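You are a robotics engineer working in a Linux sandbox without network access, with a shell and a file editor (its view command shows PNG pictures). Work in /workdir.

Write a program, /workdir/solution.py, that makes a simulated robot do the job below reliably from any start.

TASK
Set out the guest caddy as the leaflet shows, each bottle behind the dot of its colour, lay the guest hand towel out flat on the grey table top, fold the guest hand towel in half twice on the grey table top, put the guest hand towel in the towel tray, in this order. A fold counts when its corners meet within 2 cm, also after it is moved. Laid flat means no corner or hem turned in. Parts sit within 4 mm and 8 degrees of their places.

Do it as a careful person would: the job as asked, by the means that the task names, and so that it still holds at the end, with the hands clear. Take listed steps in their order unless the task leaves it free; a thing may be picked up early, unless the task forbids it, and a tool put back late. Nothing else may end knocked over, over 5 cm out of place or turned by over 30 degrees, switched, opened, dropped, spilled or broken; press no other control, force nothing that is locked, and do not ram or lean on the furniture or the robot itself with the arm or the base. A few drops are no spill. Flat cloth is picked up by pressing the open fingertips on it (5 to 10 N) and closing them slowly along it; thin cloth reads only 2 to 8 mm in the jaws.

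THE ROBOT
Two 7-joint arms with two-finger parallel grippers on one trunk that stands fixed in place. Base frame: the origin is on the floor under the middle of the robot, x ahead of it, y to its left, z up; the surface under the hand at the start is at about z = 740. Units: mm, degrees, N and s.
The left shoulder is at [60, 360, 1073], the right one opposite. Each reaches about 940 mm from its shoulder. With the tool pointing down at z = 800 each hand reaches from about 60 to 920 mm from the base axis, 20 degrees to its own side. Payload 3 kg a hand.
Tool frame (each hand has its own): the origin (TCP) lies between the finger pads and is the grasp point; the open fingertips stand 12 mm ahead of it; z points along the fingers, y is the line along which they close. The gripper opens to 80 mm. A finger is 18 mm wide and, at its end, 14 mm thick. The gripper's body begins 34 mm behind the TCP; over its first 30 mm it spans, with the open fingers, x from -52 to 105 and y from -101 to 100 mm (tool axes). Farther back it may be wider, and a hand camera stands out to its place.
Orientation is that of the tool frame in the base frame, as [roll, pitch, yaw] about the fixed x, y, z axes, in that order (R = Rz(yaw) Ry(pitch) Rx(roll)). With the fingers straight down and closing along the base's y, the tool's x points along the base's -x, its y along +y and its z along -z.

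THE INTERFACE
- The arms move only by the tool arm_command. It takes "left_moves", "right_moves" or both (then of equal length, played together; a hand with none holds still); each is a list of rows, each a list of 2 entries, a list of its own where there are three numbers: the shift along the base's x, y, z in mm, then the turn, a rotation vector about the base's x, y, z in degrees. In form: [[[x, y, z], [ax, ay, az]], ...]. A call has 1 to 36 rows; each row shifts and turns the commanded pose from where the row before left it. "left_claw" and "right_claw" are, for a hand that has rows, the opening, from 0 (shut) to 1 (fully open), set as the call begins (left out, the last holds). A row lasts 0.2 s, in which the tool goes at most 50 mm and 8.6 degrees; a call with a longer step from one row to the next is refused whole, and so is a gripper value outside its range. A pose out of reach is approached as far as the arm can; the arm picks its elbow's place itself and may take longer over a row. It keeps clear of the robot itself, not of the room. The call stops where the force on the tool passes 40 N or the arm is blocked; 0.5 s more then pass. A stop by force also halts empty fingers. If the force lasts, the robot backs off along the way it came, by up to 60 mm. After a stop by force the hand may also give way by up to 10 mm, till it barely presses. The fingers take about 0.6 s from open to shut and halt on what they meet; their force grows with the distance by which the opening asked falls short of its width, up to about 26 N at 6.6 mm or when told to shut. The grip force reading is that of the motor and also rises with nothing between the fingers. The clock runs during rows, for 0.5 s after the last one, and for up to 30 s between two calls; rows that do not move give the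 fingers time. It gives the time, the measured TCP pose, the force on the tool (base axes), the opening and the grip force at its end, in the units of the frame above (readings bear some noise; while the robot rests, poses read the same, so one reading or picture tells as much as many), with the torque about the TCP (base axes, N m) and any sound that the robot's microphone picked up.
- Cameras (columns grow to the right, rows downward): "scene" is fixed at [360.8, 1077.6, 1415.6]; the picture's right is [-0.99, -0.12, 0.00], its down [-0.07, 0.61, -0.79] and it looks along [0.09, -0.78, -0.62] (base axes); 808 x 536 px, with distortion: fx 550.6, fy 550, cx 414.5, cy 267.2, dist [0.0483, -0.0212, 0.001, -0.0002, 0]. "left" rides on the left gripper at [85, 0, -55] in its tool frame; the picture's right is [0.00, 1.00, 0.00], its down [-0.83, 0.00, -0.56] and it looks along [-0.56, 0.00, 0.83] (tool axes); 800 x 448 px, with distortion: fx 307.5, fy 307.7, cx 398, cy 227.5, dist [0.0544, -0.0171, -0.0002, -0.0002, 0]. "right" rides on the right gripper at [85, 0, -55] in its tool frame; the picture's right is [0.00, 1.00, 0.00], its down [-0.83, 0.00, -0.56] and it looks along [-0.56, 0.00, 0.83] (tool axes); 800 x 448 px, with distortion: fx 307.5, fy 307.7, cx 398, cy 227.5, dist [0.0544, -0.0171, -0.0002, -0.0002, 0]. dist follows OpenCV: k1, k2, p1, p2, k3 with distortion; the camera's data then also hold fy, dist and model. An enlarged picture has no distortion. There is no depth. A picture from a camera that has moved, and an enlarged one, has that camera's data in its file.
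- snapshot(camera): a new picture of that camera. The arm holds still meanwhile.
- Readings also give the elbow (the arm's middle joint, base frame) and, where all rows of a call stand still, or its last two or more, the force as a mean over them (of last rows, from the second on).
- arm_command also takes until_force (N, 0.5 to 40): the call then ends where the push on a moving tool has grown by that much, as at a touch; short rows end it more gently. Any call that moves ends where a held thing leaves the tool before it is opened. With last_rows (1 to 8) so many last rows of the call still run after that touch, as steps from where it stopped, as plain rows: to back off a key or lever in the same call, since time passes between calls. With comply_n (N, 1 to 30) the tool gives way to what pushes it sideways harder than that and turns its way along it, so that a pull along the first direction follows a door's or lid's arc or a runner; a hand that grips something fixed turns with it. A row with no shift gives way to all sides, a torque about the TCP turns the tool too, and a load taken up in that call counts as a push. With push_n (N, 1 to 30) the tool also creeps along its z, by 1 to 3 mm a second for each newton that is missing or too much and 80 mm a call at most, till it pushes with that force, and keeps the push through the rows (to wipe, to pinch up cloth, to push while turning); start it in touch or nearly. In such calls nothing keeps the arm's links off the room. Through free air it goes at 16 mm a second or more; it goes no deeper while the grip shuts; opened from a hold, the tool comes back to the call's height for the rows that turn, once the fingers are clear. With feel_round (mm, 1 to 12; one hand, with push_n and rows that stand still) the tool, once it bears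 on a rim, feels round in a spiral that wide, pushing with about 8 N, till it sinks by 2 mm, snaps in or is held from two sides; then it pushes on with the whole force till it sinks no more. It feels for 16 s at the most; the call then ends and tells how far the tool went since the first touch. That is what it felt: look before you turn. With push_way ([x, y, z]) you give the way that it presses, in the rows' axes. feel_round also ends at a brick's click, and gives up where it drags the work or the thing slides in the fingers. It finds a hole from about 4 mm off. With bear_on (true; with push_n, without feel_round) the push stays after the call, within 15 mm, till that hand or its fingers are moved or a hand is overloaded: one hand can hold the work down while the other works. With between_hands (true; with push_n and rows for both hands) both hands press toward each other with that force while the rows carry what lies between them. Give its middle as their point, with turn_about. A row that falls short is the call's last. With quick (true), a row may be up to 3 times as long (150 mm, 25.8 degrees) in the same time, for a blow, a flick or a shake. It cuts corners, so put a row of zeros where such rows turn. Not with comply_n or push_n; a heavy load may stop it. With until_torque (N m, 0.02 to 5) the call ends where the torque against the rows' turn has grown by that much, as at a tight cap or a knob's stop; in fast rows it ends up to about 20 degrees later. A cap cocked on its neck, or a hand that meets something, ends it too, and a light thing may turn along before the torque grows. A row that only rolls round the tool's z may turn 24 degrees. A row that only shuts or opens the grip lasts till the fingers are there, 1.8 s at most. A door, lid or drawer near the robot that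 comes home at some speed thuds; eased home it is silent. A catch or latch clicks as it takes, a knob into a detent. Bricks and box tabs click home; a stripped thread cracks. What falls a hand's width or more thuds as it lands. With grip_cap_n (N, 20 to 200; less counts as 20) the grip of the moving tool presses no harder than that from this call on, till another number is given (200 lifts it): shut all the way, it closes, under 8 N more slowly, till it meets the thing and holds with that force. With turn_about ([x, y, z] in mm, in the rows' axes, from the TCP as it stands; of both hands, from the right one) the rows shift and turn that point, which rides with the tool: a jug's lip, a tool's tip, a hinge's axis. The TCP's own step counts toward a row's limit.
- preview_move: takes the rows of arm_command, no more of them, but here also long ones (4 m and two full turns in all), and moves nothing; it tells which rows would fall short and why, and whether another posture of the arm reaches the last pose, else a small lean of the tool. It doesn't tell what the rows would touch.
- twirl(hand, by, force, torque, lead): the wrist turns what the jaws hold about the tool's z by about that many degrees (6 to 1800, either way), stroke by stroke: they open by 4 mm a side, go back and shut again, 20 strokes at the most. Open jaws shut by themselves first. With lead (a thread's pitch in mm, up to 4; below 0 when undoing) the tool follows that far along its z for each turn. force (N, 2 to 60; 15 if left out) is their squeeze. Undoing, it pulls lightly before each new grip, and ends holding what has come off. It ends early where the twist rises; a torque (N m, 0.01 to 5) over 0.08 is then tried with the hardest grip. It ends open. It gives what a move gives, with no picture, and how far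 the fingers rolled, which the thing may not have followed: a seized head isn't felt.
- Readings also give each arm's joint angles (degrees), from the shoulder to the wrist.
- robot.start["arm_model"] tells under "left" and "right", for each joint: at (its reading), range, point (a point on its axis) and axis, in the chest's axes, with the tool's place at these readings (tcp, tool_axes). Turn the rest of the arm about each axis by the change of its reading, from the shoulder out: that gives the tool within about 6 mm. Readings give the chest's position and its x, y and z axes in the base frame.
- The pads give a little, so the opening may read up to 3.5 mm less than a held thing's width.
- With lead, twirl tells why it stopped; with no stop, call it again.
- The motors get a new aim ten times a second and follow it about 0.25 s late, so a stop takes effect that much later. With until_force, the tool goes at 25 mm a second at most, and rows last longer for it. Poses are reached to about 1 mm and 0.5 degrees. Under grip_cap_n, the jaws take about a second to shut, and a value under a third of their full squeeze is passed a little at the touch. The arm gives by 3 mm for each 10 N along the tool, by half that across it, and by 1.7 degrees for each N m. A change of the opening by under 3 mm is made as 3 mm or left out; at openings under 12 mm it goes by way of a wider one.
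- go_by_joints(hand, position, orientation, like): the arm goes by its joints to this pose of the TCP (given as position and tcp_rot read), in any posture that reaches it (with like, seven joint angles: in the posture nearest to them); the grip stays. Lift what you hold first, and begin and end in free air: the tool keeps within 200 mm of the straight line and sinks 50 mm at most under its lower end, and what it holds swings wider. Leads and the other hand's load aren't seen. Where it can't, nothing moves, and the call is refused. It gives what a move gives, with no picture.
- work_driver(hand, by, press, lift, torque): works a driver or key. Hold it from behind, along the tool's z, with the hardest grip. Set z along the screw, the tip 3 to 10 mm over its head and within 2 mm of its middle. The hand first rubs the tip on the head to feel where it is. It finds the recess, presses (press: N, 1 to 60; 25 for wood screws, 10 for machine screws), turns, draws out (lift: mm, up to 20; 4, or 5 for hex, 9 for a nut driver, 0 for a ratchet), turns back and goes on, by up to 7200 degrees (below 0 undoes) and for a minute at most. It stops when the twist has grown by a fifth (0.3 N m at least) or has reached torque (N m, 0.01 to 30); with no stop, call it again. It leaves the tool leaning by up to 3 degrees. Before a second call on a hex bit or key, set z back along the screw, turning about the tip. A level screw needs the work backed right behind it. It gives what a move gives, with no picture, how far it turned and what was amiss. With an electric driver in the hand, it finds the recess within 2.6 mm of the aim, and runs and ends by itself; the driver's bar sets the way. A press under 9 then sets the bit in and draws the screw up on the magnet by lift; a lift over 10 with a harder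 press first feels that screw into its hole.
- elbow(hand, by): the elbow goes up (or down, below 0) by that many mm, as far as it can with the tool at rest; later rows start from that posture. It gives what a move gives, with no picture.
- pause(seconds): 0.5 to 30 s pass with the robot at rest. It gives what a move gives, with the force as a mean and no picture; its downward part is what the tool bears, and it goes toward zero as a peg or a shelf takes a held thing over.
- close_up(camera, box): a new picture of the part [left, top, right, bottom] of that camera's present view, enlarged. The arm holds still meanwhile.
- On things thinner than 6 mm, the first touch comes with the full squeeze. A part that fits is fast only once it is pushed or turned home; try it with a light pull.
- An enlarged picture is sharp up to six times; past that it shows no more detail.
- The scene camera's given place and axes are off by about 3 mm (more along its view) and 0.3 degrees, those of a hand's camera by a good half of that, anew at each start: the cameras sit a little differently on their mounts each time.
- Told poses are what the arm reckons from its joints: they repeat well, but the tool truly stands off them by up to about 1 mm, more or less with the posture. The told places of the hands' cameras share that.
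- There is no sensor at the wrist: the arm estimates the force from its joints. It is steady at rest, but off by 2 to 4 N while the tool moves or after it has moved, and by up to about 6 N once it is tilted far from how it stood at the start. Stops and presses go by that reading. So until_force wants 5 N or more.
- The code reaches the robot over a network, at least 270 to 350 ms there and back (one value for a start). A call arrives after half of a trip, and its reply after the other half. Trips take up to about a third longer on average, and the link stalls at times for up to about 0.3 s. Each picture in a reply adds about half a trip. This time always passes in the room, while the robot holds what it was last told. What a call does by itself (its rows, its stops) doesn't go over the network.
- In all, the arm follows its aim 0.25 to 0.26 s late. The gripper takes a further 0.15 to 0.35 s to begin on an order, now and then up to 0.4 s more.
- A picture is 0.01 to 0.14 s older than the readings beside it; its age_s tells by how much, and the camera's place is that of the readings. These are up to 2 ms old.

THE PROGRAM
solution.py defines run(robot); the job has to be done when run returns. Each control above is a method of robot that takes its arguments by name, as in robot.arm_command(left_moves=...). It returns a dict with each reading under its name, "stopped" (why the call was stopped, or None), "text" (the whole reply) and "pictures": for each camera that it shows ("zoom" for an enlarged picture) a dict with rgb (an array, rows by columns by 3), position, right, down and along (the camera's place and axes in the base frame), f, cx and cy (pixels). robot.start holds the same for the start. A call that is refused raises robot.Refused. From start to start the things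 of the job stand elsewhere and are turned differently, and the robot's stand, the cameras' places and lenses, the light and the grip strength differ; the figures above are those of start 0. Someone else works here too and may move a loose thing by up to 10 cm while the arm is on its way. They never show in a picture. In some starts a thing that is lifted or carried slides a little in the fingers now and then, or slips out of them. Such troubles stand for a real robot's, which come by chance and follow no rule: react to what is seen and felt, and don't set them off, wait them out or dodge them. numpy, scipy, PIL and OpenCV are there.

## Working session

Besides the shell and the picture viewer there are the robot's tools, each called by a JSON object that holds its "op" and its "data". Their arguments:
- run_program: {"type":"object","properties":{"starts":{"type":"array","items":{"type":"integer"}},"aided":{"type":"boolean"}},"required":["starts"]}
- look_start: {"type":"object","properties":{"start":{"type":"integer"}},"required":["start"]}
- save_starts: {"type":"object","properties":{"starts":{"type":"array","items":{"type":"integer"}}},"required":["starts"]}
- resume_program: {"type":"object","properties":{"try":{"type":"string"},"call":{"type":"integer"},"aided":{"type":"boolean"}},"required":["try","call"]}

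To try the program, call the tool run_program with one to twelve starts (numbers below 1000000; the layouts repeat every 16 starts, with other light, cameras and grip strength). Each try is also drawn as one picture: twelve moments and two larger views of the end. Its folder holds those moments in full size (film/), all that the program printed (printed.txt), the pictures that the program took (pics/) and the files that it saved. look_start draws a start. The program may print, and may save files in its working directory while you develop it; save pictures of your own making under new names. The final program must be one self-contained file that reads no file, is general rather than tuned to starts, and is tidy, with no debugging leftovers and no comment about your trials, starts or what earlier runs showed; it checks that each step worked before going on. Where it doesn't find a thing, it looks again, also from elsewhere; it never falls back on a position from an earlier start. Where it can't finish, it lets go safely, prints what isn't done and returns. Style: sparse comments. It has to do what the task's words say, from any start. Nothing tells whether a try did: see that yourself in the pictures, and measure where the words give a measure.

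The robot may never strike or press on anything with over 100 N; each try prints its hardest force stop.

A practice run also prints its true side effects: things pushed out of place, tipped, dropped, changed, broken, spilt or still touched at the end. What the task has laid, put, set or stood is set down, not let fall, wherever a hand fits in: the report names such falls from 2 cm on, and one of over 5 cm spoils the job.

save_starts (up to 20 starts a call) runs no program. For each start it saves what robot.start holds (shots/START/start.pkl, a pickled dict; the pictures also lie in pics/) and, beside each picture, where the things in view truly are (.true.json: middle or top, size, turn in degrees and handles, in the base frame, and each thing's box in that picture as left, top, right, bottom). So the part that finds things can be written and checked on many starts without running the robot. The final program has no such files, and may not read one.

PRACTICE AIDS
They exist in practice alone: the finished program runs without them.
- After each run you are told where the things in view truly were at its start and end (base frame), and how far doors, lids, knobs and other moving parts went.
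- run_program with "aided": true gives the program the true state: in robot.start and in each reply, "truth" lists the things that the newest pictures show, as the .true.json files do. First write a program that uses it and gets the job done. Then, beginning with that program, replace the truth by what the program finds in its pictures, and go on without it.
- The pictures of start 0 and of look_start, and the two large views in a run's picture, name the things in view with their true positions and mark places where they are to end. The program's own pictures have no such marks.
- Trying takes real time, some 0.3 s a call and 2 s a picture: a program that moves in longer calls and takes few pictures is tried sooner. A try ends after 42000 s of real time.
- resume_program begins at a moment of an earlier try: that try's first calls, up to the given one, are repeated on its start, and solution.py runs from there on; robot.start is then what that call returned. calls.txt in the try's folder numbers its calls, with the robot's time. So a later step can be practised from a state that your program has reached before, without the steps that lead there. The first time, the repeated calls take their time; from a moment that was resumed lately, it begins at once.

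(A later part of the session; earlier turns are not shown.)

```bash
cd /workdir; for r in 030 031 032 034 039 040; do echo "=== $r"; for d in runs/${r}_*; do grep -h "ERR1\|ERR2\|TRAY \|INSP" $d/log.txt | sed "s/^/${d##*start} /" | awk '{ $2=""; print }' | cut -c1-120 | grep -v "INSP"; done; done | head -230
```

```text
=== 030
112  157.0 ERR1 1 [1, 10, 8] [14, 18, 16]
112  256.6 ERR2 True 18.2 [[-1, 11, 9], [8, 17, 14], [7, -1, 28]] 19 redone 0
112  332.8 TRAY True 10.6 [[-1, 7, 15], [15, 6, 17], [13, -4, 26]] 17 redone 0
113  115.8 ERR1 0 [2, 12, 8] [10, 20, 20]
113  231.2 ERR1 0 [-1, 14, 7] [16, 19, 16]
113  338.7 ERR1 0 [-1, 14, 8] [22, 19, 15]
113  454.7 ERR1 0 [-2, 14, 9] [-2, 16, 18]
113  557.2 ERR1 1 [-1, 10, 12] [8, 16, 14]
114  227.4 ERR1 1 [0, 9, 4] [-5, 15, 19]
114  354.5 ERR2 True 18.1 [[-2, 9, 7], [-3, 6, 13], [3, -10, 32]] 20 redone 0
114  461.0 TRAY False 61.9 [[2, 8, 15], [4, -26, 22], [-2, -18, 65]] 34 redone 1
115  126.5 ERR1 1 [-2, 10, 8] [8, 9, 5]
115  226.2 ERR2 True 14.6 [[-2, 8, 8], [1, 21, 13], [-1, 9, 28]] 21 redone 0
115  276.0 TRAY True 14.9 [[5, 4, 14], [10, 15, 20], [8, 0, 27]] 18 redone 0
118  132.3 ERR1 1 [-4, 8, 10] [7, 11, 13]
118  198.6 ERR2 True 17.9 [[-4, 9, 8], [1, 23, 11], [-4, 8, 28]] 23 redone 0
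118  249.6 TRAY True 17.1 [[3, 10, 15], [8, 18, 20], [4, 3, 27]] 20 redone 0
118  468.5 ERR1 0 [-8, 14, 13] [16, 21, 3]
119  125.2 ERR1 0 [-51, 17, 27] [-48, 23, 12]
119  472.7 ERR1 1 [-9, 6, 6] [-4, 15, 0]
119  541.9 ERR2 True 15.8 [[-10, 6, 9], [0, 13, 22], [6, -1, 18]] 17 redone 1
119  590.1 TRAY True 9.8 [[3, 1, 14], [14, 4, 17], [19, -7, 22]] 20 redone 1
121  117.4 ERR1 1 [2, 12, 7] [7, 16, 17]
121  222.2 ERR2 True 17.0 [[3, 11, 8], [8, 25, 14], [8, 8, 30]] 26 redone 0
121  270.5 TRAY True 16.0 [[-4, 9, 13], [10, 18, 15], [9, 0, 26]] 20 redone 0
121  494.7 ERR1 0 [-3, 9, 12] [34, 30, -7]
122  116.4 ERR1 1 [2, 14, 5] [4, 17, 14]
122  211.4 ERR2 True 16.0 [[2, 11, 7], [6, 12, 14], [8, -2, 21]] 14 redone 0
122  329.0 TRAY False 24.6 [[-3, -40, 14], [12, -13, 26], [6, -27, 64]] 40 redone 1
123  476.0 ERR1 0 [-2, 15, 7] [11, 21, 3]
123  643.0 ERR1 1 [-3, 12, 7] [13, 15, 2]
124  134.7 ERR1 1 [-2, 13, 6] [6, 21, 15]
124  212.6 ERR2 True 16.4 [[-2, 13, 9], [3, 21, 13], [-3, 6, 34]] 21 redone 0
124  261.6 TRAY True 16.0 [[-5, 12, 13], [-2, 18, 18], [-2, 1, 29]] 18 redone 0
=== 031
128  683.5 ERR1 1 [-1, 13, 10] [10, 15, 13] 17.7
128  832.6 ERR2 True 16.7 [[-2, 13, 6], [-9, 27, 13], [-4, 12, 28]] 28 redone 0
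128  882.2 TRAY True 15.7 [[-2, 9, 12], [-6, 24, 18], [-8, 12, 29]] 25 redone 0
130  592.1 ERR1 1 [1, 8, 3] [0, 15, 6] 17.0
130  781.3 ERR2 False None [[-5, 3, 7], [-16, 7, 20], [12, 2, 19]] 28 redone 0
130  992.5 ERR1 0 [-58, 14, 10] [-58, 28, 22] 67.0
131  643.6 ERR1 1 [-3, 4, 7] [4, 10, 13] 16.0
131  772.2 ERR2 True 12.5 [[-7, 4, 7], [-12, 9, 11], [10, 7, 19]] 22 redone 0
131  880.5 TRAY True 2.6 [[4, 1, 12], [1, 2, 17], [13, 11, 40]] 16 redone 0
132  699.4 ERR1 0 [-1, 15, 12] [21, 21, 4] 27.0
132  802.0 ERR1 0 [3, 12, 8] [22, 20, 5] 34.1
132  904.1 ERR1 0 [-14, 11, 12] [25, 45, 1] inf
133  737.0 ERR1 1 [-13, 7, 6] [3, 11, 4] 16.3
135  484.7 ERR1 0 [-43, 16, 32] [-59, 24, 16] 49.7
135  652.9 ERR1 0 [-6, 9, 4] [28, 35, 2] 39.0
135  933.7 ERR1 1 [-4, 10, 5] [6, 15, 6] 15.6
136  831.2 ERR1 0 [1, 9, 9] [17, 20, 15] 23.6
138  445.0 ERR1 0 [-2, 16, 8] [22, 24, 1] 28.5
138  548.0 ERR1 0 [-6, 15, 4] [12, 23, 0] 24.8
139  526.9 ERR1 0 [1, 12, 8] [23, 19, 11] 25.6
139  691.2 ERR1 1 [-2, 10, 5] [10, 15, 9] 14.1
139  945.2 ERR2 True 18.7 [[-5, 10, 8], [-5, 10, 17], [0, -3, 34]] 14 redone 1
141  774.0 ERR1 0 [-2, 8, 5] [18, 17, 5] 25.5
142  710.4 ERR1 1 [-1, 8, 9] [9, 12, 5] 12.6
142  873.3 ERR2 False None [[-9, 5, 6], [-18, 7, 21], [4, 9, 20]] 22 redone 0
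=== 032
=== 034
144  183.9 ERR1 0 [-4, 8, 5] [4, 15, 5] 26.3
144  399.1 ERR1 1 [-7, 11, 7] [7, 18, 7] 15.9
144  519.3 ERR1 0 [-10, 14, 6] [21, 25, -3] 31.5
144  625.1 ERR1 1 [-2, 8, 5] [10, 20, 18] 12.0
145  112.5 ERR1 0 [-48, 9, 25] [-41, 13, 16] 62.7
145  211.6 ERR1 0 [-57, 13, 17] [-36, 12, 17] 64.4
146  127.5 ERR1 1 [3, 1, 5] [0, 7, 6] 6.3
146  280.7 ERR2 True 16.9 [[3, 2, 8], [-4, 18, 24], [6, 3, 20]] 18 redone 0
146  477.2 TRAY False 22.4 [[5, -5, 14], [-4, 17, 26], [8, -6, 34]] 27 redone 0
148  829.1 ERR1 1 [14, 5, 14] [26, 11, 20] 14.1
149  524.8 ERR1 0 [-3, 9, 11] [19, 14, 5] 31.8
149  632.4 ERR1 0 [-8, 10, 14] [29, 19, 1] 36.8
149  744.5 ERR1 0 [-1, 4, 17] [9, 13, 8] 26.5
150  137.8 ERR1 1 [-3, 11, 1] [11, 16, 15] 13.9
150  293.2 ERR2 False 58.5 [[-5, 11, 6], [-1, 14, 15], [6, -18, 49]] 33 redone 0
150  559.0 ERR1 1 [2, 8, 8] [-1, 10, 17] 6.3
150  661.8 ERR2 True 17.6 [[2, 8, 9], [-8, 20, 15], [2, 5, 24]] 22 redone 1
151  130.1 ERR1 0 [-53, 7, 24] [-39, 5, 15] 45.8
153  119.2 ERR1 1 [2, 10, 8] [2, 10, 15] 11.0
153  185.6 ERR2 False 20.3 [[1, 10, 8], [-2, 17, 18], [-3, -1, 26]] 18 redone 0
153  337.1 ERR1 0 [-2, 11, 15] [34, 24, 1] 40.7
153  440.8 ERR1 1 [-4, 14, 12] [3, 16, 11] 18.0
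153  508.5 ERR2 False 22.4 [[-3, 15, 6], [-3, 24, 11], [-18, 2, 34]] 27 redone 2
153  722.7 ERR1 0 [-5, 11, 16] [18, 12, 9] 23.8
154  126.2 ERR1 0 [-3, 9, 7] [7, 17, 5] 20.5
154  228.0 ERR1 0 [-1, 10, 7] [16, 16, 0] 29.4
154  327.2 ERR1 0 [2, 7, 7] [28, 22, 3] 34.8
154  428.4 ERR1 0 [-7, 10, 7] [17, 13, 6] 24.5
154  528.8 ERR1 1 [-1, 5, 7] [8, 8, 4] 12.9
155  130.8 ERR1 1 [1, 5, 5] [-7, 8, 12] 9.0
155  357.5 ERR2 True 19.5 [[1, 5, 8], [-8, 9, 15], [10, -11, 16]] 27 redone 0
155  559.6 TRAY False 25.1 [[3, 0, 15], [-10, 11, 20], [1, -16, 20]] 29 redone 0
159  744.9 ERR1 1 [4, 12, 6] [11, 17, 17] 15.6
159  r=_sq(T,o,low); log(SPY.n,SPY.t,'TRAY' if T.in_tray(o.middle) else 'ERR2',r<20,round(r,1) if r<99 else None,*state(
=== 039
153  129.6 ERR1 1 [0, 12, 9] [6, 17, 19] 0
153  184.0 ERR2 [[0, 12, 9], [-1, 13, 17], [-7, -3, 29]] 17
160  204.2 ERR1 1 [-3, 14, 3] [-30, 24, -2] 0
162  132.8 ERR1 1 [-1, 17, 7] [12, 21, 14] 0
162  185.0 ERR2 [[-1, 16, 5], [17, 12, 14], [8, 0, 30]] 21
163  145.8 ERR1 1 [-4, 11, 7] [19, 18, 0] 0
163  209.0 ERR2 [[-4, 11, 11], [1, 14, 18], [-158, -182, 3]] 252
166  131.6 ERR1 1 [-31, 20, 26] [17, 32, 3] 0
167  140.1 ERR1 1 [-38, 2, 28] [-25, 15, 33] 0
167  198.1 ERR2 [[0, 2, 9], [-37, 5, 32], [-8, -31, 66]] 46
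170  128.0 ERR1 1 [0, 12, 5] [3, 17, 19] 0
170  199.3 ERR2 [[0, 13, 7], [24, -19, 4], [21, -31, 26]] 49
171  135.2 ERR1 1 [-7, 18, 3] [21, 26, 12] 0
171  259.5 ERR2 [[-5, 20, 6], [3, 27, 10], [-27, 21, 27]] 34
172  146.0 ERR1 1 [0, 17, 7] [-4, 19, 11] 0
172  209.9 ERR2 [[0, 18, 9], [15, 8, 11], [-5, -4, 28]] 23
174  148.2 ERR1 1 [-5, 10, 7] [9, 10, 4] 0
175  115.9 ERR1 0 [-410, -8, 0] [-412, 3, 0] inf
177  129.6 ERR1 1 [-2, 15, 6] [9, 19, 10] 0
177  192.7 ERR2 [[-2, 15, 9], [20, -7, 14], [11, -21, 26]] 38
=== 040
161  118.2 ERR1 1 [-8, 12, 1] [10, 24, 20] 21.5
161  194.2 ERR2 False 21.3 [[-7, 13, 6], [5, 14, 7], [-14, 10, 29]] 19 redone 0
161  248.0 TRAY False 32.5 [[-13, 15, 13], [5, 9, 11], [-27, 8, 34]] 31 redone 0
176  137.5 ERR1 1 [-10, 10, 2] [-2, 15, 15] 12.4
176  244.3 ERR2 False 20.1 [[-8, 11, 7], [-7, 17, 18], [-7, 0, 26]] 18 redone 0
178  121.5 ERR1 1 [-17, 13, 3] [-7, 20, 20] 36.6
178  196.3 ERR2 True 19.4 [[-15, 14, 7], [-7, 3, 13], [-5, -2, 28]] 21 redone 0
178  249.5 TRAY True 18.9 [[-1, 9, 15], [16, -5, 17], [10, -11, 29]] 23 redone 0
179  130.4 ERR1 1 [-12, 7, 9] [6, 15, 8] 18.7
179  211.1 ERR2 True 17.6 [[-13, 7, 8], [0, 9, 14], [-3, -6, 28]] 16 redone 0
179  260.6 TRAY True 18.4 [[2, 7, 14], [18, 2, 17], [15, -14, 26]] 25 redone 0
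182  125.0 ERR1 1 [-9, 11, 14] [21, 20, 8] 30.8
182  199.8 ERR2 False 27.1 [[-7, 13, 8], [1, 27, 12], [-26, 17, 22]] 31 redone 0
182  249.2 TRAY False 22.9 [[-3, 13, 12], [10, 22, 12], [-14, 21, 23]] 25 redone 0
183  133.8 ERR1 1 [-2, 6, 12] [15, 18, 14] 23.8
183  207.8 ERR2 False 27.7 [[-1, 6, 8], [1, 15, 19], [-18, -3, 30]] 26 redone 0
183  258.9 TRAY False 26.6 [[0, 10, 14], [-1, 15, 25], [-18, -5, 35]] 26 redone 0
185  118.2 ERR1 1 [0, 6, 5] [-2, 7, 16] 9.3
185  191.3 ERR2 False 22.1 [[1, 6, 8], [0, 17, 17], [-3, -6, 33]] 23 redone 0
185  243.4 TRAY False 22.9 [[1, 10, 13], [3, 21, 19], [-15, 8, 30]] 22 redone 0
186  117.4 ERR1 1 [-1, 7, 5] [-10, 8, 18] 14.6
186  194.4 ERR2 True 15.1 [[0, 6, 8], [-9, 12, 21], [-3, -3, 32]] 16 redone 0
186  242.7 TRAY False 20.6 [[-1, -1, 15], [-6, 14, 21], [2, -8, 28]] 23 redone 0
187  126.5 ERR1 1 [2, 2, 6] [2, 10, 16] 10.2
187  196.6 ERR2 False 22.4 [[2, 3, 8], [0, 15, 12], [-4, -8, 31]] 23 redone 0
187  246.4 TRAY False 20.2 [[3, -2, 14], [-4, 14, 14], [-5, -3, 28]] 17 redone 0
188  136.0 ERR1 1 [0, 6, 5] [7, 15, 14] 10.2
188  216.0 ERR2 False 26.1 [[0, 7, 8], [6, 13, 16], [-2, -11, 32]] 25 redone 0
188  265.7 TRAY False 24.5 [[3, 3, 14], [19, 6, 13], [19, -20, 30]] 28 redone 0
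190  138.3 ERR1 1 [-2, 10, 9] [13, 10, 2] 15.3
190  213.6 ERR2 False 25.7 [[-2, 10, 9], [-5, 21, 15], [-20, 2, 30]] 24 redone 0
190  265.5 TRAY False 21.9 [[2, 14, 15], [-4, 22, 20], [-6, 1, 32]] 22 redone 0
191  115.3 ERR1 0 [-412, 5, 9] [-410, 17, 0] inf
191  141.9 ERR1 0 [-409, 7, 14] [-410, 17, 0] inf
191  167.5 ERR1 0 [-407, 7, 15] [-410, 17, 0] inf
```

```bash
cd /workdir; diff src_039/g_towel.py src/g_towel.py; diff src_030/g_towel.py src_039/g_towel.py | head -220
```

```text
151c151
< SET_ASIDE, MEET, TUG = 7.0, 20.0, 1.0
---
> SET_ASIDE, MEET, WIPE = 11.0, 20.0, 45.0
534c534
<         self.release(HANDS, pinch.gap + 6)
---
>         self.release(HANDS, 26 + 6 * pinch.layers, WIPE * onward)
574c574
<             slack = max(3, norm(np.subtract(*targets.values())) - span)
---
>             slack = max(1, norm(np.subtract(*targets.values())) - span)
577,579c577,578
<             return {lead: targets[lead] + (SET_ASIDE - max(0, slack - 7) / 2) * along + (ahead[lead] - 3.5) * onward,
<                     OTHER[lead]: targets[OTHER[lead]] + (SET_ASIDE + min(slack, 3.5 + slack / 2)) * along
<                     + ahead[OTHER[lead]] * onward}
---
>             return {hand: targets[hand] + (SET_ASIDE + sense * slack / 2) * along + (ahead[hand] - short) * onward
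>                     for hand, sense, short in ((lead, -1, 10), (OTHER[lead], 1, 3))}
587c586
<             return {hand: corner - (4, 5 * self.sideways) for hand, corner in respaced(targets, span - 2).items()}
---
>             return {hand: corner - (4, 3 * self.sideways) for hand, corner in respaced(targets, span - 2).items()}
669,691c668,673
<         """How far apart the four corners lie, if need be after a tug at the top one. The lowest can't be seen."""
<         lift = 0.0
<         for tries in range(6):
<             seen = outline.is_rectangle(*SHAPES[2], self.hem_end) and self.inspect(outline)
<             if not seen:
<                 return math.inf
<             corner, beyond, _ = seen
<             overhang = 0 if tries or lowest is None else norm(corner + beyond - lowest) + 3
<             if overhang > self.allowance():
<                 return overhang
<             apart = norm(beyond) - 1
<             if apart < min(MEET, MEET - 2 + tries) or apart > 2 * MEET or tries == 5:
<                 return apart
<             poses = self.take_corner(outline, seen, lift)
<             single = poses and max(map(self.arms.gap, poses)) < 7.5
<             lift += 0 if single else 2.5 if poses else -2
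<             if single:
<                 held = self.held(poses)
<                 self.carry(*[{hand: moved(pose, share * TUG * beyond, z) for hand, pose in held.items()}
<                              for share, z in ((0, 8), (1, 8), (1, 4))], step=4)
<             if poses:
<                 self.release(poses, TOP_CORNER.gap + 6)
<             outline = self.look(4)
---
>         """How far apart the four corners lie. The lowest can't be seen."""
>         seen = outline.is_rectangle(*SHAPES[2], self.hem_end) and self.inspect(outline)
>         if not seen:
>             return math.inf
>         corner, beyond, _ = seen
>         return max(norm(beyond) - 1, 0 if lowest is None else norm(corner + beyond - lowest) - 5)
12c12
< TOP_CORNER = Pinch(4, 1, 44, 50, 17.9, 17.5, 20, 40)
---
> TOP_CORNER = Pinch(4, 1, 44, 50, 18.4, 19.6, 20, 40)
57,60d56
< def cost_of(option):
<     return option[0]
< 
< 
95c91
< def inward_of(pose):
---
> def inward_of(pose, pinch):
97c93
<     return closing * np.sign(closing @ pose[4:])
---
>     return closing * np.sign(closing @ pose[4:] * slope_of(pinch))
154,155c150,151
< # In the second fold the upper layer takes the shorter way round, so the first one sets it aside by half the gain.
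< GAIN, SET_ASIDE, MEET, TUG = 21.0, 10.0, 20.0, 0.8
---
> # In the second fold the upper layer takes the shorter way round, so the first one sets it a little aside.
> SET_ASIDE, MEET, TUG = 7.0, 20.0, 1.0
165c161,162
<         self.hem_end, self.apart = 0.0, math.inf
---
>         self.hem_end, self.packet = 0.0, False
>         self.set_aside, self.apart = SET_ASIDE, [math.inf] * 3
244,246c241,245
<             rated += [(cost + self.second_strokes(half, sideways, blocks)[0].cost - 4 * sideways, far, sideways)
<                       for sideways in (1, -1)]
<         _, self.far, self.sideways = min(rated, key=cost_of)
---
>             rated += [(cost + stroke.cost - 4 * sideways, far, sideways, stroke)
>                       for sideways in (1, -1) for stroke in self.second_strokes(half, sideways, blocks)]
>         rated.sort(key=cost_of)
>         _, self.far, self.sideways, _ = next((option for option in rated if option[0] < math.inf
>                                               and self.approach(option[3].picks, option[3].drops)), rated[0])
251,254c250,256
<         along = way(heading(corner.inward) - sense * corner.angle / 2)
<         at = corner.at + along * np.clip(pinch.depth / math.tan(math.radians(min(corner.angle, 90))), 0, 16)
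<         found = []
<         for pitch in range(-36, 37, 6):
---
>         hem, found = heading(corner.inward) - sense * corner.angle / 2, []
>         side = pinch.from_side + np.clip(pinch.depth / math.tan(math.radians(min(corner.angle, 90))), 0, 16)
>         for skew, pitch in itertools.product((0, -14, 16, -26, 32), range(-36, 37, 6)):
>             if pitch == -36 and found and min(map(cost_of, found)) < 15 + abs(skew):
>                 break
>             along = way(hem - sense * skew)
>             at = corner.at + (side - 0.5 * skew) * way(hem) - pinch.from_side * along
256c258
<             cost = strain(hand, pose) + 0.3 * abs(pitch) if tips_of(pose)[0] > self.bench.edge + 8 else math.inf
---
>             cost = strain(hand, pose) + 0.3 * abs(pitch) + abs(skew) if tips_of(pose)[0] > self.bench.edge + 8 else math.inf
265,268c267,273
<             turning = abs(wrap(heading((first.at - second.at) * SIDE[hand]) - 90))
<             pairs = itertools.product(self.grips(hand, first, 1, pinch, blocks), self.grips(OTHER[hand], second, -1, pinch, blocks))
<             options = [(a + b + elbow_room({hand: p, OTHER[hand]: q}) + turning / 4, {hand: p, OTHER[hand]: q})
<                        for (a, p), (b, q) in pairs if turning < 135]
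---
>             turning = wrap(heading((first.at - second.at) * SIDE[hand]) - 90)
>             if abs(turning) > 135:
>                 continue
>             untwisted = ([grip for grip in self.grips(h, *end, pinch, blocks) if abs(grip[1][3] + 90 * SIDE[h] - turning) < 120]
>                          for h, end in ((hand, (first, 1)), (OTHER[hand], (second, -1))))
>             options = [(a + b + elbow_room({hand: p, OTHER[hand]: q}) + abs(turning) / 4, {hand: p, OTHER[hand]: q})
>                        for (a, p), (b, q) in itertools.product(*untwisted)]
273a279,287
>     def crosswise_site(self):
>         """Where to lay a long hem so that both hands can then take the short one on the right."""
>         for shift in sorted(lattice((20, 100), (50, 130), step=40), key=norm):
>             near = self.near + shift
>             ends = [Corner(near + (x, -190), way(inward), 90.0, 0.0, 0) for x, inward in ((0, 45), (WIDTH, 135))]
>             if self.hem_grips(*ends, SINGLE):
>                 return near
>         return self.near + (60, 70)
> 
294,295c308,309
<     def hover(self, poses, *later):
<         """Brings the hands over these poses, if they can go on from there through the later ones."""
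---
>     def approach(self, poses, *later):
>         """Paths to over these poses, if the hands can go on from there through the later ones."""
301,302c315,320
<                 return self.arms.follow(paths, gap=80)
<         return False
---
>                 return paths
>         return None
> 
>     def hover(self, poses, *later):
>         paths = self.approach(poses, *later)
>         return paths and self.arms.follow(paths, gap=80)
310c328
<             self.squeeze({hand: inward_of(pose) for hand, pose in poses.items()}, pinch)
---
>             self.squeeze({hand: inward_of(pose, pinch) for hand, pose in poses.items()}, pinch)
369,371c387,389
<     def lay(self, poses, sure):
<         """Lifts the pinched towel till it hangs, and trails it down onto the site. Unless the hands surely
<         hold a short hem, the free end is laid where they can take it next."""
---
>     def lay(self, poses, doubled):
>         """Lifts the pinched towel till it hangs, and trails it down onto the site.
>         If the hands hold it doubled, the free end is laid where they can take it next."""
376c394
<         half, spare = self.draw_taut(half), 0 if sure else 180
---
>         half, spare = self.draw_taut(half), 100 * doubled
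378c396,397
<             steps, spare = trailing(HANDS, min(half, 170), self.near + (20, 25), AHEAD, WIDTH + 25), 0
---
>             origin, length = self.crosswise_site(), WIDTH
>             steps = trailing(HANDS, min(half, 170), origin, AHEAD, WIDTH + 25)
380,381c399,401
<             steps = trailing(HANDS, half, self.near, AHEAD, LENGTH, spare)
<             self.hint = [self.near + (LENGTH - 30 - spare, WIDTH / 2 * side) for side in (1, -1)], -2
---
>             origin, length = self.near, LENGTH - spare
>             steps = trailing(HANDS, half, origin, AHEAD, LENGTH, spare)
>             self.hint = [origin + (length - 30, WIDTH / 2 * side) for side in (1, -1)], -2
385c405
<         self.where, self.hem_end = self.near + ((LENGTH - spare) / 2, 0), 180.0
---
>         self.where, self.hem_end = origin + (length / 2, 0), 180.0
390c410
<         poses = self.take_corner(outline) if outline.is_rectangle(*SHAPES[2], self.hem_end) else None
---
>         poses = self.packet and outline.is_rectangle(*SHAPES[2], self.hem_end) and self.take_corner(outline)
397c417
<         (hand, pose), = self.held(poses).items()
---
>         (hand, pose), self.packet = *self.held(poses).items(), False
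440c460,461
<         if outline.is_rectangle(*SHAPES[1]) and self.peels < 4:
---
>         if outline.is_rectangle(*SHAPES[1]) and self.peels < 2:
>             pinch, hems = TOP_LAYER._replace(outer=TOP_LAYER.outer + 1 + 2 * self.peels), [(0, *outline.end_corners(self.hem_end))]
442,443c463
<             pinch, hems = pinch if self.peels == 3 else TOP_LAYER, [(0, *outline.end_corners(self.hem_end))]
<         elif any(outline.is_rectangle(*shape, ahead) for shape in SHAPES[1:] for ahead in (0, 90)):
---
>         elif self.packet or any(outline.is_rectangle(*SHAPES[1], ahead) for ahead in (0, 90)):
458,459c478,479
<                 doubled = max(map(self.arms.gap, HANDS)) > 5.25 + 0.7 * (pinch is TOP_LAYER)
<                 if doubled and pinch is TOP_LAYER:
---
>                 doubled = max(map(self.arms.gap, HANDS)) > 4.85 + 0.7 * pinch.layers
>                 if doubled and pinch.layers > 1:
462c482
<                 return self.lay(poses, not (doubled or second_best) and max(end.angle for end in ends) < 150)
---
>                 return self.lay(poses, doubled)
515c535
<         self.where, self.hem_end, self.peels = midway(targets) - length / 4 * onward, 0.0, 0
---
>         self.where, self.hem_end, self.peels, self.packet = midway(targets) - length / 4 * onward, 0.0, 0, pinch.layers > 1
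525c545
<     def good_enough(self, apart):
---
>     def allowance(self):
527c547,551
<         good = apart < MEET + 1.5 * max(0, self.redone - 3)
---
>         return MEET + 1.5 * max(0, self.redone - 5)
> 
>     def good_enough(self, stage, apart):
>         self.apart[stage] = apart
>         good = apart < self.allowance()
532c556
<         """How far apart the corners lie that the first fold has brought together, or will lie after the second."""
---
>         """How far apart the corners lie that the first fold has brought together."""
542c566,567
<         return max(norm(staying), norm(turning) - 2, math.hypot(turning[0] + 3, GAIN - staying[1]))
---
>         self.set_aside = staying[1]
>         return max(norm(staying), norm(turning) - 1)
552c577
<             return {lead: targets[lead] + (SET_ASIDE - max(0, slack - 7) / 2) * along + (ahead[lead] - 1) * onward,
---
>             return {lead: targets[lead] + (SET_ASIDE - max(0, slack - 7) / 2) * along + (ahead[lead] - 3.5) * onward,
554c579
<                     + (ahead[OTHER[lead]] - 6) * onward}
---
>                     + ahead[OTHER[lead]] * onward}
557c582
<         return 1 if stroke and self.good_enough(self.scatter(stroke, lead)) else 0
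---
>         return 1 if stroke and self.good_enough(0, self.scatter(stroke, lead)) else 0
561c586,587
<             return respaced(targets, span - 2)
---
>             # Carrying the packet will shift its upper half toward the hem end.
>             return {hand: corner - (4, 5 * self.sideways) for hand, corner in respaced(targets, span - 2).items()}
563c589,590
<         if not self.turn_over(self.second_strokes(outline.quad(), self.sideways, self.bench.blocks()), DOUBLE, WIDTH, aim):
---
>         stroke = self.turn_over(self.second_strokes(outline.quad(), self.sideways, self.bench.blocks()), DOUBLE, WIDTH, aim)
>         if not stroke:
565c592,593
<         return 2 if self.square_up(self.look(4)) else 0
---
>         lowest = max(stroke.targets.values(), key=lambda corner: corner[0]) - (0, self.set_aside * self.sideways)
>         return 2 if self.good_enough(1, self.square_up(self.look(4), lowest)) else 0
625c653
<     def take_corner(self, outline, seen=None):
---
>     def take_corner(self, outline, seen=None, lift=-1.5):
631a660
>         pinch = TOP_CORNER._replace(outer=TOP_CORNER.outer + lift)
633c662
<             pose = pinching(hand, corner + (sense - 1) * TOP_CORNER.from_side * onward, -sense * onward, -outward, TOP_CORNER, pitch)
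---
>             pose = pinching(hand, corner + (sense - 1) * pinch.from_side * onward, -sense * onward, -outward, pinch, pitch)
635c664
<             rated.append((strain(hand, pose) + 0.4 * abs(pitch) + crowding(moved(pose, z=2), TOP_CORNER.gap, blocks, room=5), {hand: pose}))
---
>             rated.append((strain(hand, pose) + 0.4 * abs(pitch) + crowding(moved(pose, z=2), pinch.gap, blocks, room=5), {hand: pose}))
```

```bash
cd /workdir; for r in 030 031 034; do for d in runs/${r}_*; do grep -h "ERR1 1\|ERR2\|TRAY \|INSP\|L4/1\|transfer" $d/log.txt | sed "s/^/${r}_${d##*start} /" | awk '{ $2=""; print }' | sed 's/ \[\[\?(.*//; s/redone.*//; s/\] \[2[01][0-9], 1.*/]/' | cut -c1-110 ; done; done | grep -v "ERR2\|TRAY" | head -150
```

```text
030_112  157.0 ERR1 1 [1, 10, 8] [14, 18, 16]
030_112  227.7 INSP table [11, 22] [[0, 11, 9], [9, 17, 14], [2, -7, 37]] 25 [205, 158, 209, 146] tug 1.1
030_112  243.1 pinch -> True L4/1 d44 gap[3.2]
030_112  256.6 INSP table [5, 19] [[-1, 11, 9], [8, 17, 14], [7, -1, 28]] 19 [204, 158, 212, 146] tug 1.1
030_112  296.8 transfer -> True
030_112  303.5 INSP tray [4, 19] [[-2, 7, 15], [15, 6, 16], [14, -14, 25]] 26 [211, 153, 210, 151] tug 0.7
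030_112  320.7 pinch -> True L4/1 d44 gap[3.2]
030_112  332.8 INSP tray [3, 11] [[-1, 7, 15], [15, 6, 17], [13, -4, 26]] 17 [207, 153, 209, 152] tug 0.7
030_112  342.5 INSP tray [3, 11] [[-1, 7, 15], [15, 6, 17], [13, -4, 26]] 17 [214, 160, 218, 156] tug 0.7
030_112  358.6 pinch -> True L4/1 d44 gap[3.2]
030_113  557.2 ERR1 1 [-1, 10, 12] [8, 16, 14]
030_114  227.4 ERR1 1 [0, 9, 4] [-5, 15, 19]
030_114  301.9 INSP table [2, 20] [[-1, 10, 8], [-1, 16, 13], [0, -1, 28]] 17 [207, 161, 208, 147] tug 0.7
030_114  317.2 pinch -> True L4/1 d44 gap[6.6]
030_114  328.6 INSP table [2, 21] [[-1, 10, 8], [-1, 15, 13], [4, -4, 20]] 20 [206, 160, 207, 149] tug 0.7
030_114  343.5 pinch -> True L4/1 d44 gap[8.4]
030_114  354.5 INSP table [2, 19] [[-2, 9, 7], [-3, 6, 13], [3, -10, 32]] 20 [207, 153, 212, 148] tug 0.7
030_114  396.0 transfer -> True
030_114  403.1 INSP tray [2, 22] [[2, 7, 14], [2, 14, 21], [2, -8, 26]] 22 [207, 160, 209, 151] tug 1.1
030_114  419.5 pinch -> True L4/1 d44 gap[9.0]
030_114  431.6 INSP tray [6, 19] [[3, 8, 14], [0, -11, 19], [0, -12, 48]] 20 [209, 152, 214, 152] tug 1.1
030_114  448.5 pinch -> True L4/1 d44 gap[9.0]
030_114  461.0 INSP tray [3, 63] [[2, 8, 15], [4, -26, 22], [-2, -18, 65]] 34 [209, 142, 217, 154] tug 1.1
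030_114  468.3 INSP tray [3, 63] [[2, 8, 15], [4, -26, 22], [-2, -18, 65]] 34 [215, 150, 216, 160] tug 1.1
030_114  484.8 pinch -> True L4/1 d44 gap[4.8]
030_115  126.5 ERR1 1 [-2, 10, 8] [8, 9, 5]
030_115  199.7 INSP table [12, 20] [[-3, 8, 8], [0, 22, 13], [-11, 4, 30]] 22 [209, 159, 203, 149] tug 0.7
030_115  214.4 pinch -> True L4/1 d44 gap[3.1]
030_115  226.2 INSP table [6, 14] [[-2, 8, 8], [1, 21, 13], [-1, 9, 28]] 21 [210, 155, 206, 149] tug 0.7
030_115  269.6 transfer -> True
030_115  276.0 INSP tray [2, 16] [[5, 4, 14], [10, 15, 20], [8, 0, 27]] 18 [213, 158, 207, 151] tug 0.7
030_115  284.4 INSP tray [2, 16] [[5, 4, 14], [10, 15, 20], [8, 0, 27]] 18 [217, 164, 214, 155] tug 0.7
030_115  299.4 pinch -> True L4/1 d44 gap[5.3]
030_118  132.3 ERR1 1 [-4, 8, 10] [7, 11, 13]
030_118  198.6 INSP table [3, 19] [[-4, 9, 8], [1, 23, 11], [-4, 8, 28]] 23 [211, 159, 204, 147] tug 1.1
030_118  241.3 transfer -> True
030_118  249.6 INSP tray [1, 18] [[3, 10, 15], [8, 18, 20], [4, 3, 27]] 20 [208, 158, 209, 150] tug 0.7
030_118  262.9 INSP tray [1, 19] [[3, 10, 15], [8, 18, 20], [4, 3, 27]] 20 [221, 164, 216, 156] tug 0.7
030_118  280.6 pinch -> True L4/1 d44 gap[5.2]
030_119  472.7 ERR1 1 [-9, 6, 6] [-4, 15, 0]
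030_119  541.9 INSP table [2, 17] [[-10, 6, 9], [0, 13, 22], [6, -1, 18]] 17 [210, 156, 212, 153] tug 0.7
030_119  582.8 transfer -> True
030_119  590.1 INSP tray [2, 11] [[3, 1, 14], [14, 4, 17], [19, -7, 22]] 20 [214, 151, 201, 152] tug 0.7
030_119  601.0 INSP tray [1, 11] [[3, 1, 14], [14, 4, 17], [19, -7, 22]] 20 [218, 158, 205, 157] tug 0.7
030_119  617.1 pinch -> True L4/1 d44 gap[4.8]
030_121  117.4 ERR1 1 [2, 12, 7] [7, 16, 17]
030_121  192.7 INSP table [13, 22] [[2, 11, 8], [8, 26, 15], [-2, 5, 30]] 27 [209, 163, 208, 148] tug 1.1
030_121  209.9 pinch -> True L4/1 d44 gap[3.2]
030_121  222.2 INSP table [5, 17] [[3, 11, 8], [8, 25, 14], [8, 8, 30]] 26 [209, 159, 213, 149] tug 1.1
030_121  263.4 transfer -> True
030_121  270.5 INSP tray [3, 17] [[-4, 9, 13], [10, 18, 15], [9, 0, 26]] 20 [209, 158, 206, 151] tug 1.1
030_121  282.8 INSP tray [4, 17] [[-4, 9, 13], [10, 18, 15], [9, 0, 26]] 20 [220, 163, 215, 157] tug 1.1
030_121  301.7 pinch -> True L4/1 d44 gap[4.4]
030_122  116.4 ERR1 1 [2, 14, 5] [4, 17, 14]
030_122  183.8 INSP table [9, 19] [[2, 13, 7], [7, 14, 24], [2, -1, 28]] 16 [205, 159, 210, 148] tug 0.7
030_122  198.8 pinch -> True L4/1 d44 gap[5.1]
030_122  211.4 INSP table [2, 17] [[2, 11, 7], [6, 12, 14], [8, -2, 21]] 14 [206, 156, 213, 148] tug 0.7
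030_122  255.2 transfer -> True
030_122  262.7 INSP tray [4, 21] [[-3, 10, 13], [13, 7, 19], [11, -13, 25]] 27 [213, 154, 212, 151] tug 0.7
030_122  281.2 pinch -> True L4/1 d44 gap[12.6]
030_122  295.8 INSP tray [3, 22] [[-3, -3, 15], [11, 0, 18], [10, -21, 48]] 23 [213, 148, 223, 153] tug 0.7
030_122  314.7 pinch -> True L4/1 d44 gap[12.2]
030_122  329.0 INSP tray [9, 24] [[-3, -40, 14], [12, -13, 26], [6, -27, 64]] 40 [212, 133, 232, 154] tug 0.7
030_122  367.2 INSP tray [26, -14] [[-31, -13, 15], [-57, 15, 11], [-42, 8, 38]] 59 [211, 129, 189, 134] tug 0
030_122  384.3 pinch -> True L4/1 d44 gap[3.1]
030_123  643.0 ERR1 1 [-3, 12, 7] [13, 15, 2]
030_124  134.7 ERR1 1 [-2, 13, 6] [6, 21, 15]
030_124  212.6 INSP table [6, 16] [[-2, 13, 9], [3, 21, 13], [-3, 6, 34]] 21 [207, 160, 206, 146] tug 1.1
030_124  254.5 transfer -> True
030_124  261.6 INSP tray [2, 17] [[-5, 12, 13], [-2, 18, 18], [-2, 1, 29]] 18 [207, 161, 208, 153] tug 1.1
030_124  274.3 INSP tray [2, 18] [[-5, 12, 13], [-2, 18, 18], [-2, 1, 29]] 18 [214, 168, 214, 159] tug 1.1
030_124  291.0 pinch -> True L4/1 d44 gap[3.8]
031_128  683.5 ERR1 1 [-1, 13, 10] [10, 15, 13] 17.7
031_128  806.0 INSP table [27, 13] [[1, 12, 6], [-3, 28, 12], [-26, 15, 28]] 30 [206, 158, 206, 147] low [0, 2
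031_128  820.9 pinch -> True L4/1 d44 gap[3.1]
031_128  832.6 INSP table [4, 17] [[-2, 13, 6], [-9, 27, 13], [-4, 12, 28]] 28 [205, 161, 207, 149] low [6, 77
031_128  875.2 transfer -> True
031_128  882.2 INSP tray [8, 15] [[-2, 9, 12], [-6, 24, 18], [-8, 12, 29]] 25 [209, 160, 209, 152]
031_130  592.1 ERR1 1 [1, 8, 3] [0, 15, 6] 17.0
031_130  663.1 INSP table [6, 22] [[1, 9, 7], [-4, 14, 21], [-5, -4, 30]] 18 [206, 159, 205, 145] low [-3, 10]
031_130  683.4 pinch -> True L4/1 d44 gap[6.0]
031_130  714.0 INSP table [0, 22] [[-2, 9, 7], [-8, 13, 19], [7, -5, 19]] 23 [206, 159, 208, 146] low [3, 72] 
031_130  733.4 pinch -> True L4/1 d44 gap[4.8]
031_130  749.0 INSP table [-3, 26] [[-4, 8, 8], [-12, 9, 19], [13, -5, 19]] 29 [206, 160, 207, 147] low [21, 1
031_130  769.0 pinch -> True L4/1 d44 gap[5.2]
031_131  643.6 ERR1 1 [-3, 4, 7] [4, 10, 13] 16.0
031_131  714.6 INSP table [4, 21] [[-4, 5, 8], [-6, 14, 13], [-5, -6, 29]] 20 [208, 158, 205, 147] low [-3, 10
031_131  729.7 pinch -> True L4/1 d44 gap[5.0]
031_131  742.6 INSP table [1, 25] [[-6, 4, 8], [-11, 11, 13], [7, -9, 24]] 27 [209, 160, 211, 148] low [3, 76]
031_131  759.7 pinch -> True L4/1 d44 gap[4.7]
031_131  772.2 INSP table [3, 13] [[-7, 4, 7], [-12, 9, 11], [10, 7, 19]] 22 [211, 150, 219, 146] low [17, 108
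031_131  816.0 transfer -> True
031_131  823.5 INSP tray [-5, 21] [[4, 3, 15], [-2, 10, 19], [16, -13, 21]] 28 [213, 156, 207, 152]
031_131  839.7 pinch -> True L4/1 d44 gap[4.7]
031_131  851.7 INSP tray [1, 21] [[3, 4, 15], [-2, 8, 19], [17, -9, 27]] 25 [213, 152, 215, 154]
031_131  867.4 pinch -> True L4/1 d44 gap[4.3]
031_131  880.5 INSP tray [3, 1] [[4, 1, 12], [1, 2, 17], [13, 11, 40]] 16 [214, 141, 217, 152]
031_133  737.0 ERR1 1 [-13, 7, 6] [3, 11, 4] 16.3
031_135  933.7 ERR1 1 [-4, 10, 5] [6, 15, 6] 15.6
031_139  691.2 ERR1 1 [-2, 10, 5] [10, 15, 9] 14.1
031_139  907.8 INSP table [8, 24] [[-2, 10, 8], [2, 16, 15], [-9, -6, 36]] 25 [206, 159, 204, 147] low [0, 15]
031_139  928.7 pinch -> True L4/1 d44 gap[3.7]
031_139  945.2 INSP table [5, 19] [[-5, 10, 8], [-5, 10, 17], [0, -3, 34]] 14 [208, 159, 211, 146] low [7, 67]
031_139  not self.transfer(self.look(4), tray[:, 3], [tray[:, 0], -tray[:, 0]]):
031_142  710.4 ERR1 1 [-1, 8, 9] [9, 12, 5] 12.6
031_142  784.0 INSP table [7, 21] [[-2, 10, 8], [-4, 19, 16], [-6, -1, 30]] 20 [208, 161, 205, 147] low [-3, 1
031_142  800.0 pinch -> True L4/1 d44 gap[6.5]
031_142  812.0 INSP table [2, 23] [[-5, 8, 8], [-10, 15, 16], [5, -6, 24]] 26 [209, 160, 210, 149] low [4, 74]
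031_142  828.5 pinch -> True L4/1 d44 gap[6.1]
031_142  840.7 INSP table [-3, 28] [[-8, 7, 8], [-15, 12, 16], [11, -2, 24]] 30 [208, 161, 211, 149] low [26, 
031_142  860.6 pinch -> True L4/1 d44 gap[4.8]
034_144  399.1 ERR1 1 [-7, 11, 7] [7, 18, 7] 15.9
034_144  625.1 ERR1 1 [-2, 8, 5] [10, 20, 18] 12.0
034_146  127.5 ERR1 1 [3, 1, 5] [0, 7, 6] 6.3
034_146  195.1 INSP table [9, 25] [[3, 1, 8], [-2, 17, 26], [-5, -1, 30]] 18 [209, 161, 206, 144] low [-2, 11]
034_146  211.4 pinch -> True L4/1 d44 gap[5.1]
034_146  224.1 INSP table [2, 22] [[3, 1, 8], [-4, 17, 26], [1, -1, 20]] 19 [209, 160, 207, 147]
034_146  240.4 pinch -> True L4/1 d44 gap[5.1]
034_146  252.9 INSP table [2, 23] [[3, 1, 8], [-4, 17, 25], [5, -3, 19]] 22 [208, 160, 205, 148]
034_146  268.5 pinch -> True L4/1 d44 gap[4.8]
034_146  280.7 INSP table [2, 18] [[3, 2, 8], [-4, 18, 24], [6, 3, 20]] 18 [207, 159, 208, 147]
034_146  322.6 transfer -> True
034_146  330.0 INSP tray [-2, 23] [[6, -6, 15], [-3, 14, 27], [9, -9, 22]] 26 [212, 161, 205, 151]
034_146  346.4 pinch -> True L4/1 d44 gap[7.0]
034_146  359.2 INSP tray [0, 22] [[6, -6, 15], [-2, 15, 27], [5, -8, 37]] 24 [212, 159, 210, 151]
034_146  375.7 pinch -> True L4/1 d44 gap[5.0]
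034_146  388.3 INSP tray [1, 26] [[6, -6, 15], [-3, 16, 26], [4, -8, 24]] 26 [211, 161, 202, 152]
034_146  405.6 pinch -> True L4/1 d44 gap[5.1]
034_146  418.6 INSP tray [-3, 24] [[5, -4, 14], [-5, 19, 26], [7, -6, 31]] 27 [210, 160, 204, 152]
034_146  435.7 pinch -> True L4/1 d44 gap[5.0]
034_146  448.4 INSP tray [-2, 26] [[6, -5, 15], [-4, 17, 26], [8, -8, 36]] 28 [210, 159, 201, 152]
034_146  464.6 pinch -> True L4/1 d44 gap[5.1]
034_146  477.2 INSP tray [-4, 23] [[5, -5, 14], [-4, 17, 26], [8, -6, 34]] 27 [209, 149, 213, 152]
034_146  484.8 INSP tray [-3, 24] [[5, -5, 14], [-4, 17, 26], [8, -6, 34]] 27 [215, 165, 214, 158]
034_146  500.9 pinch -> True L4/1 d44 gap[4.8]
034_148  829.1 ERR1 1 [14, 5, 14] [26, 11, 20] 14.1
034_150  137.8 ERR1 1 [-3, 11, 1] [11, 16, 15] 13.9
034_150  205.6 INSP table [14, 20] [[-3, 12, 6], [3, 14, 17], [-6, -3, 28]] 19 [205, 159, 206, 145] low [2, 10
034_150  221.9 pinch -> True L4/1 d44 gap[4.0]
034_150  234.5 INSP table [9, 18] [[-3, 12, 6], [3, 15, 17], [1, -3, 34]] 18 [207, 158, 208, 146]
034_150  250.7 pinch -> True L4/1 d44 gap[4.8]
034_150  263.3 INSP table [2, 26] [[-4, 12, 6], [2, 15, 16], [5, -4, 36]] 19 [206, 160, 216, 147]
034_150  279.8 pinch -> True L4/1 d44 gap[4.6]
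034_150  293.2 INSP table [2, 59] [[-5, 11, 6], [-1, 14, 15], [6, -18, 49]] 33 [206, 160, 208, 148]
034_150  299.3 INSP table [8, 62] [[-5, 11, 6], [-1, 14, 15], [6, -18, 49]] 33 [215, 169, 217, 155]
034_150  318.6 pinch -> True L4/1 d44 gap[5.0]
034_150  559.0 ERR1 1 [2, 8, 8] [-1, 10, 17] 6.3
034_150  626.8 INSP table [12, 26] [[3, 8, 9], [-6, 22, 15], [-5, 0, 23]] 23 [209, 164, 207, 143] low [0, 16] 
034_150  645.2 pinch -> True L4/1 d44 gap[3.4]
034_150  661.8 INSP table [4, 18] [[2, 8, 9], [-8, 20, 15], [2, 5, 24]] 22 [211, 159, 210, 148]
```

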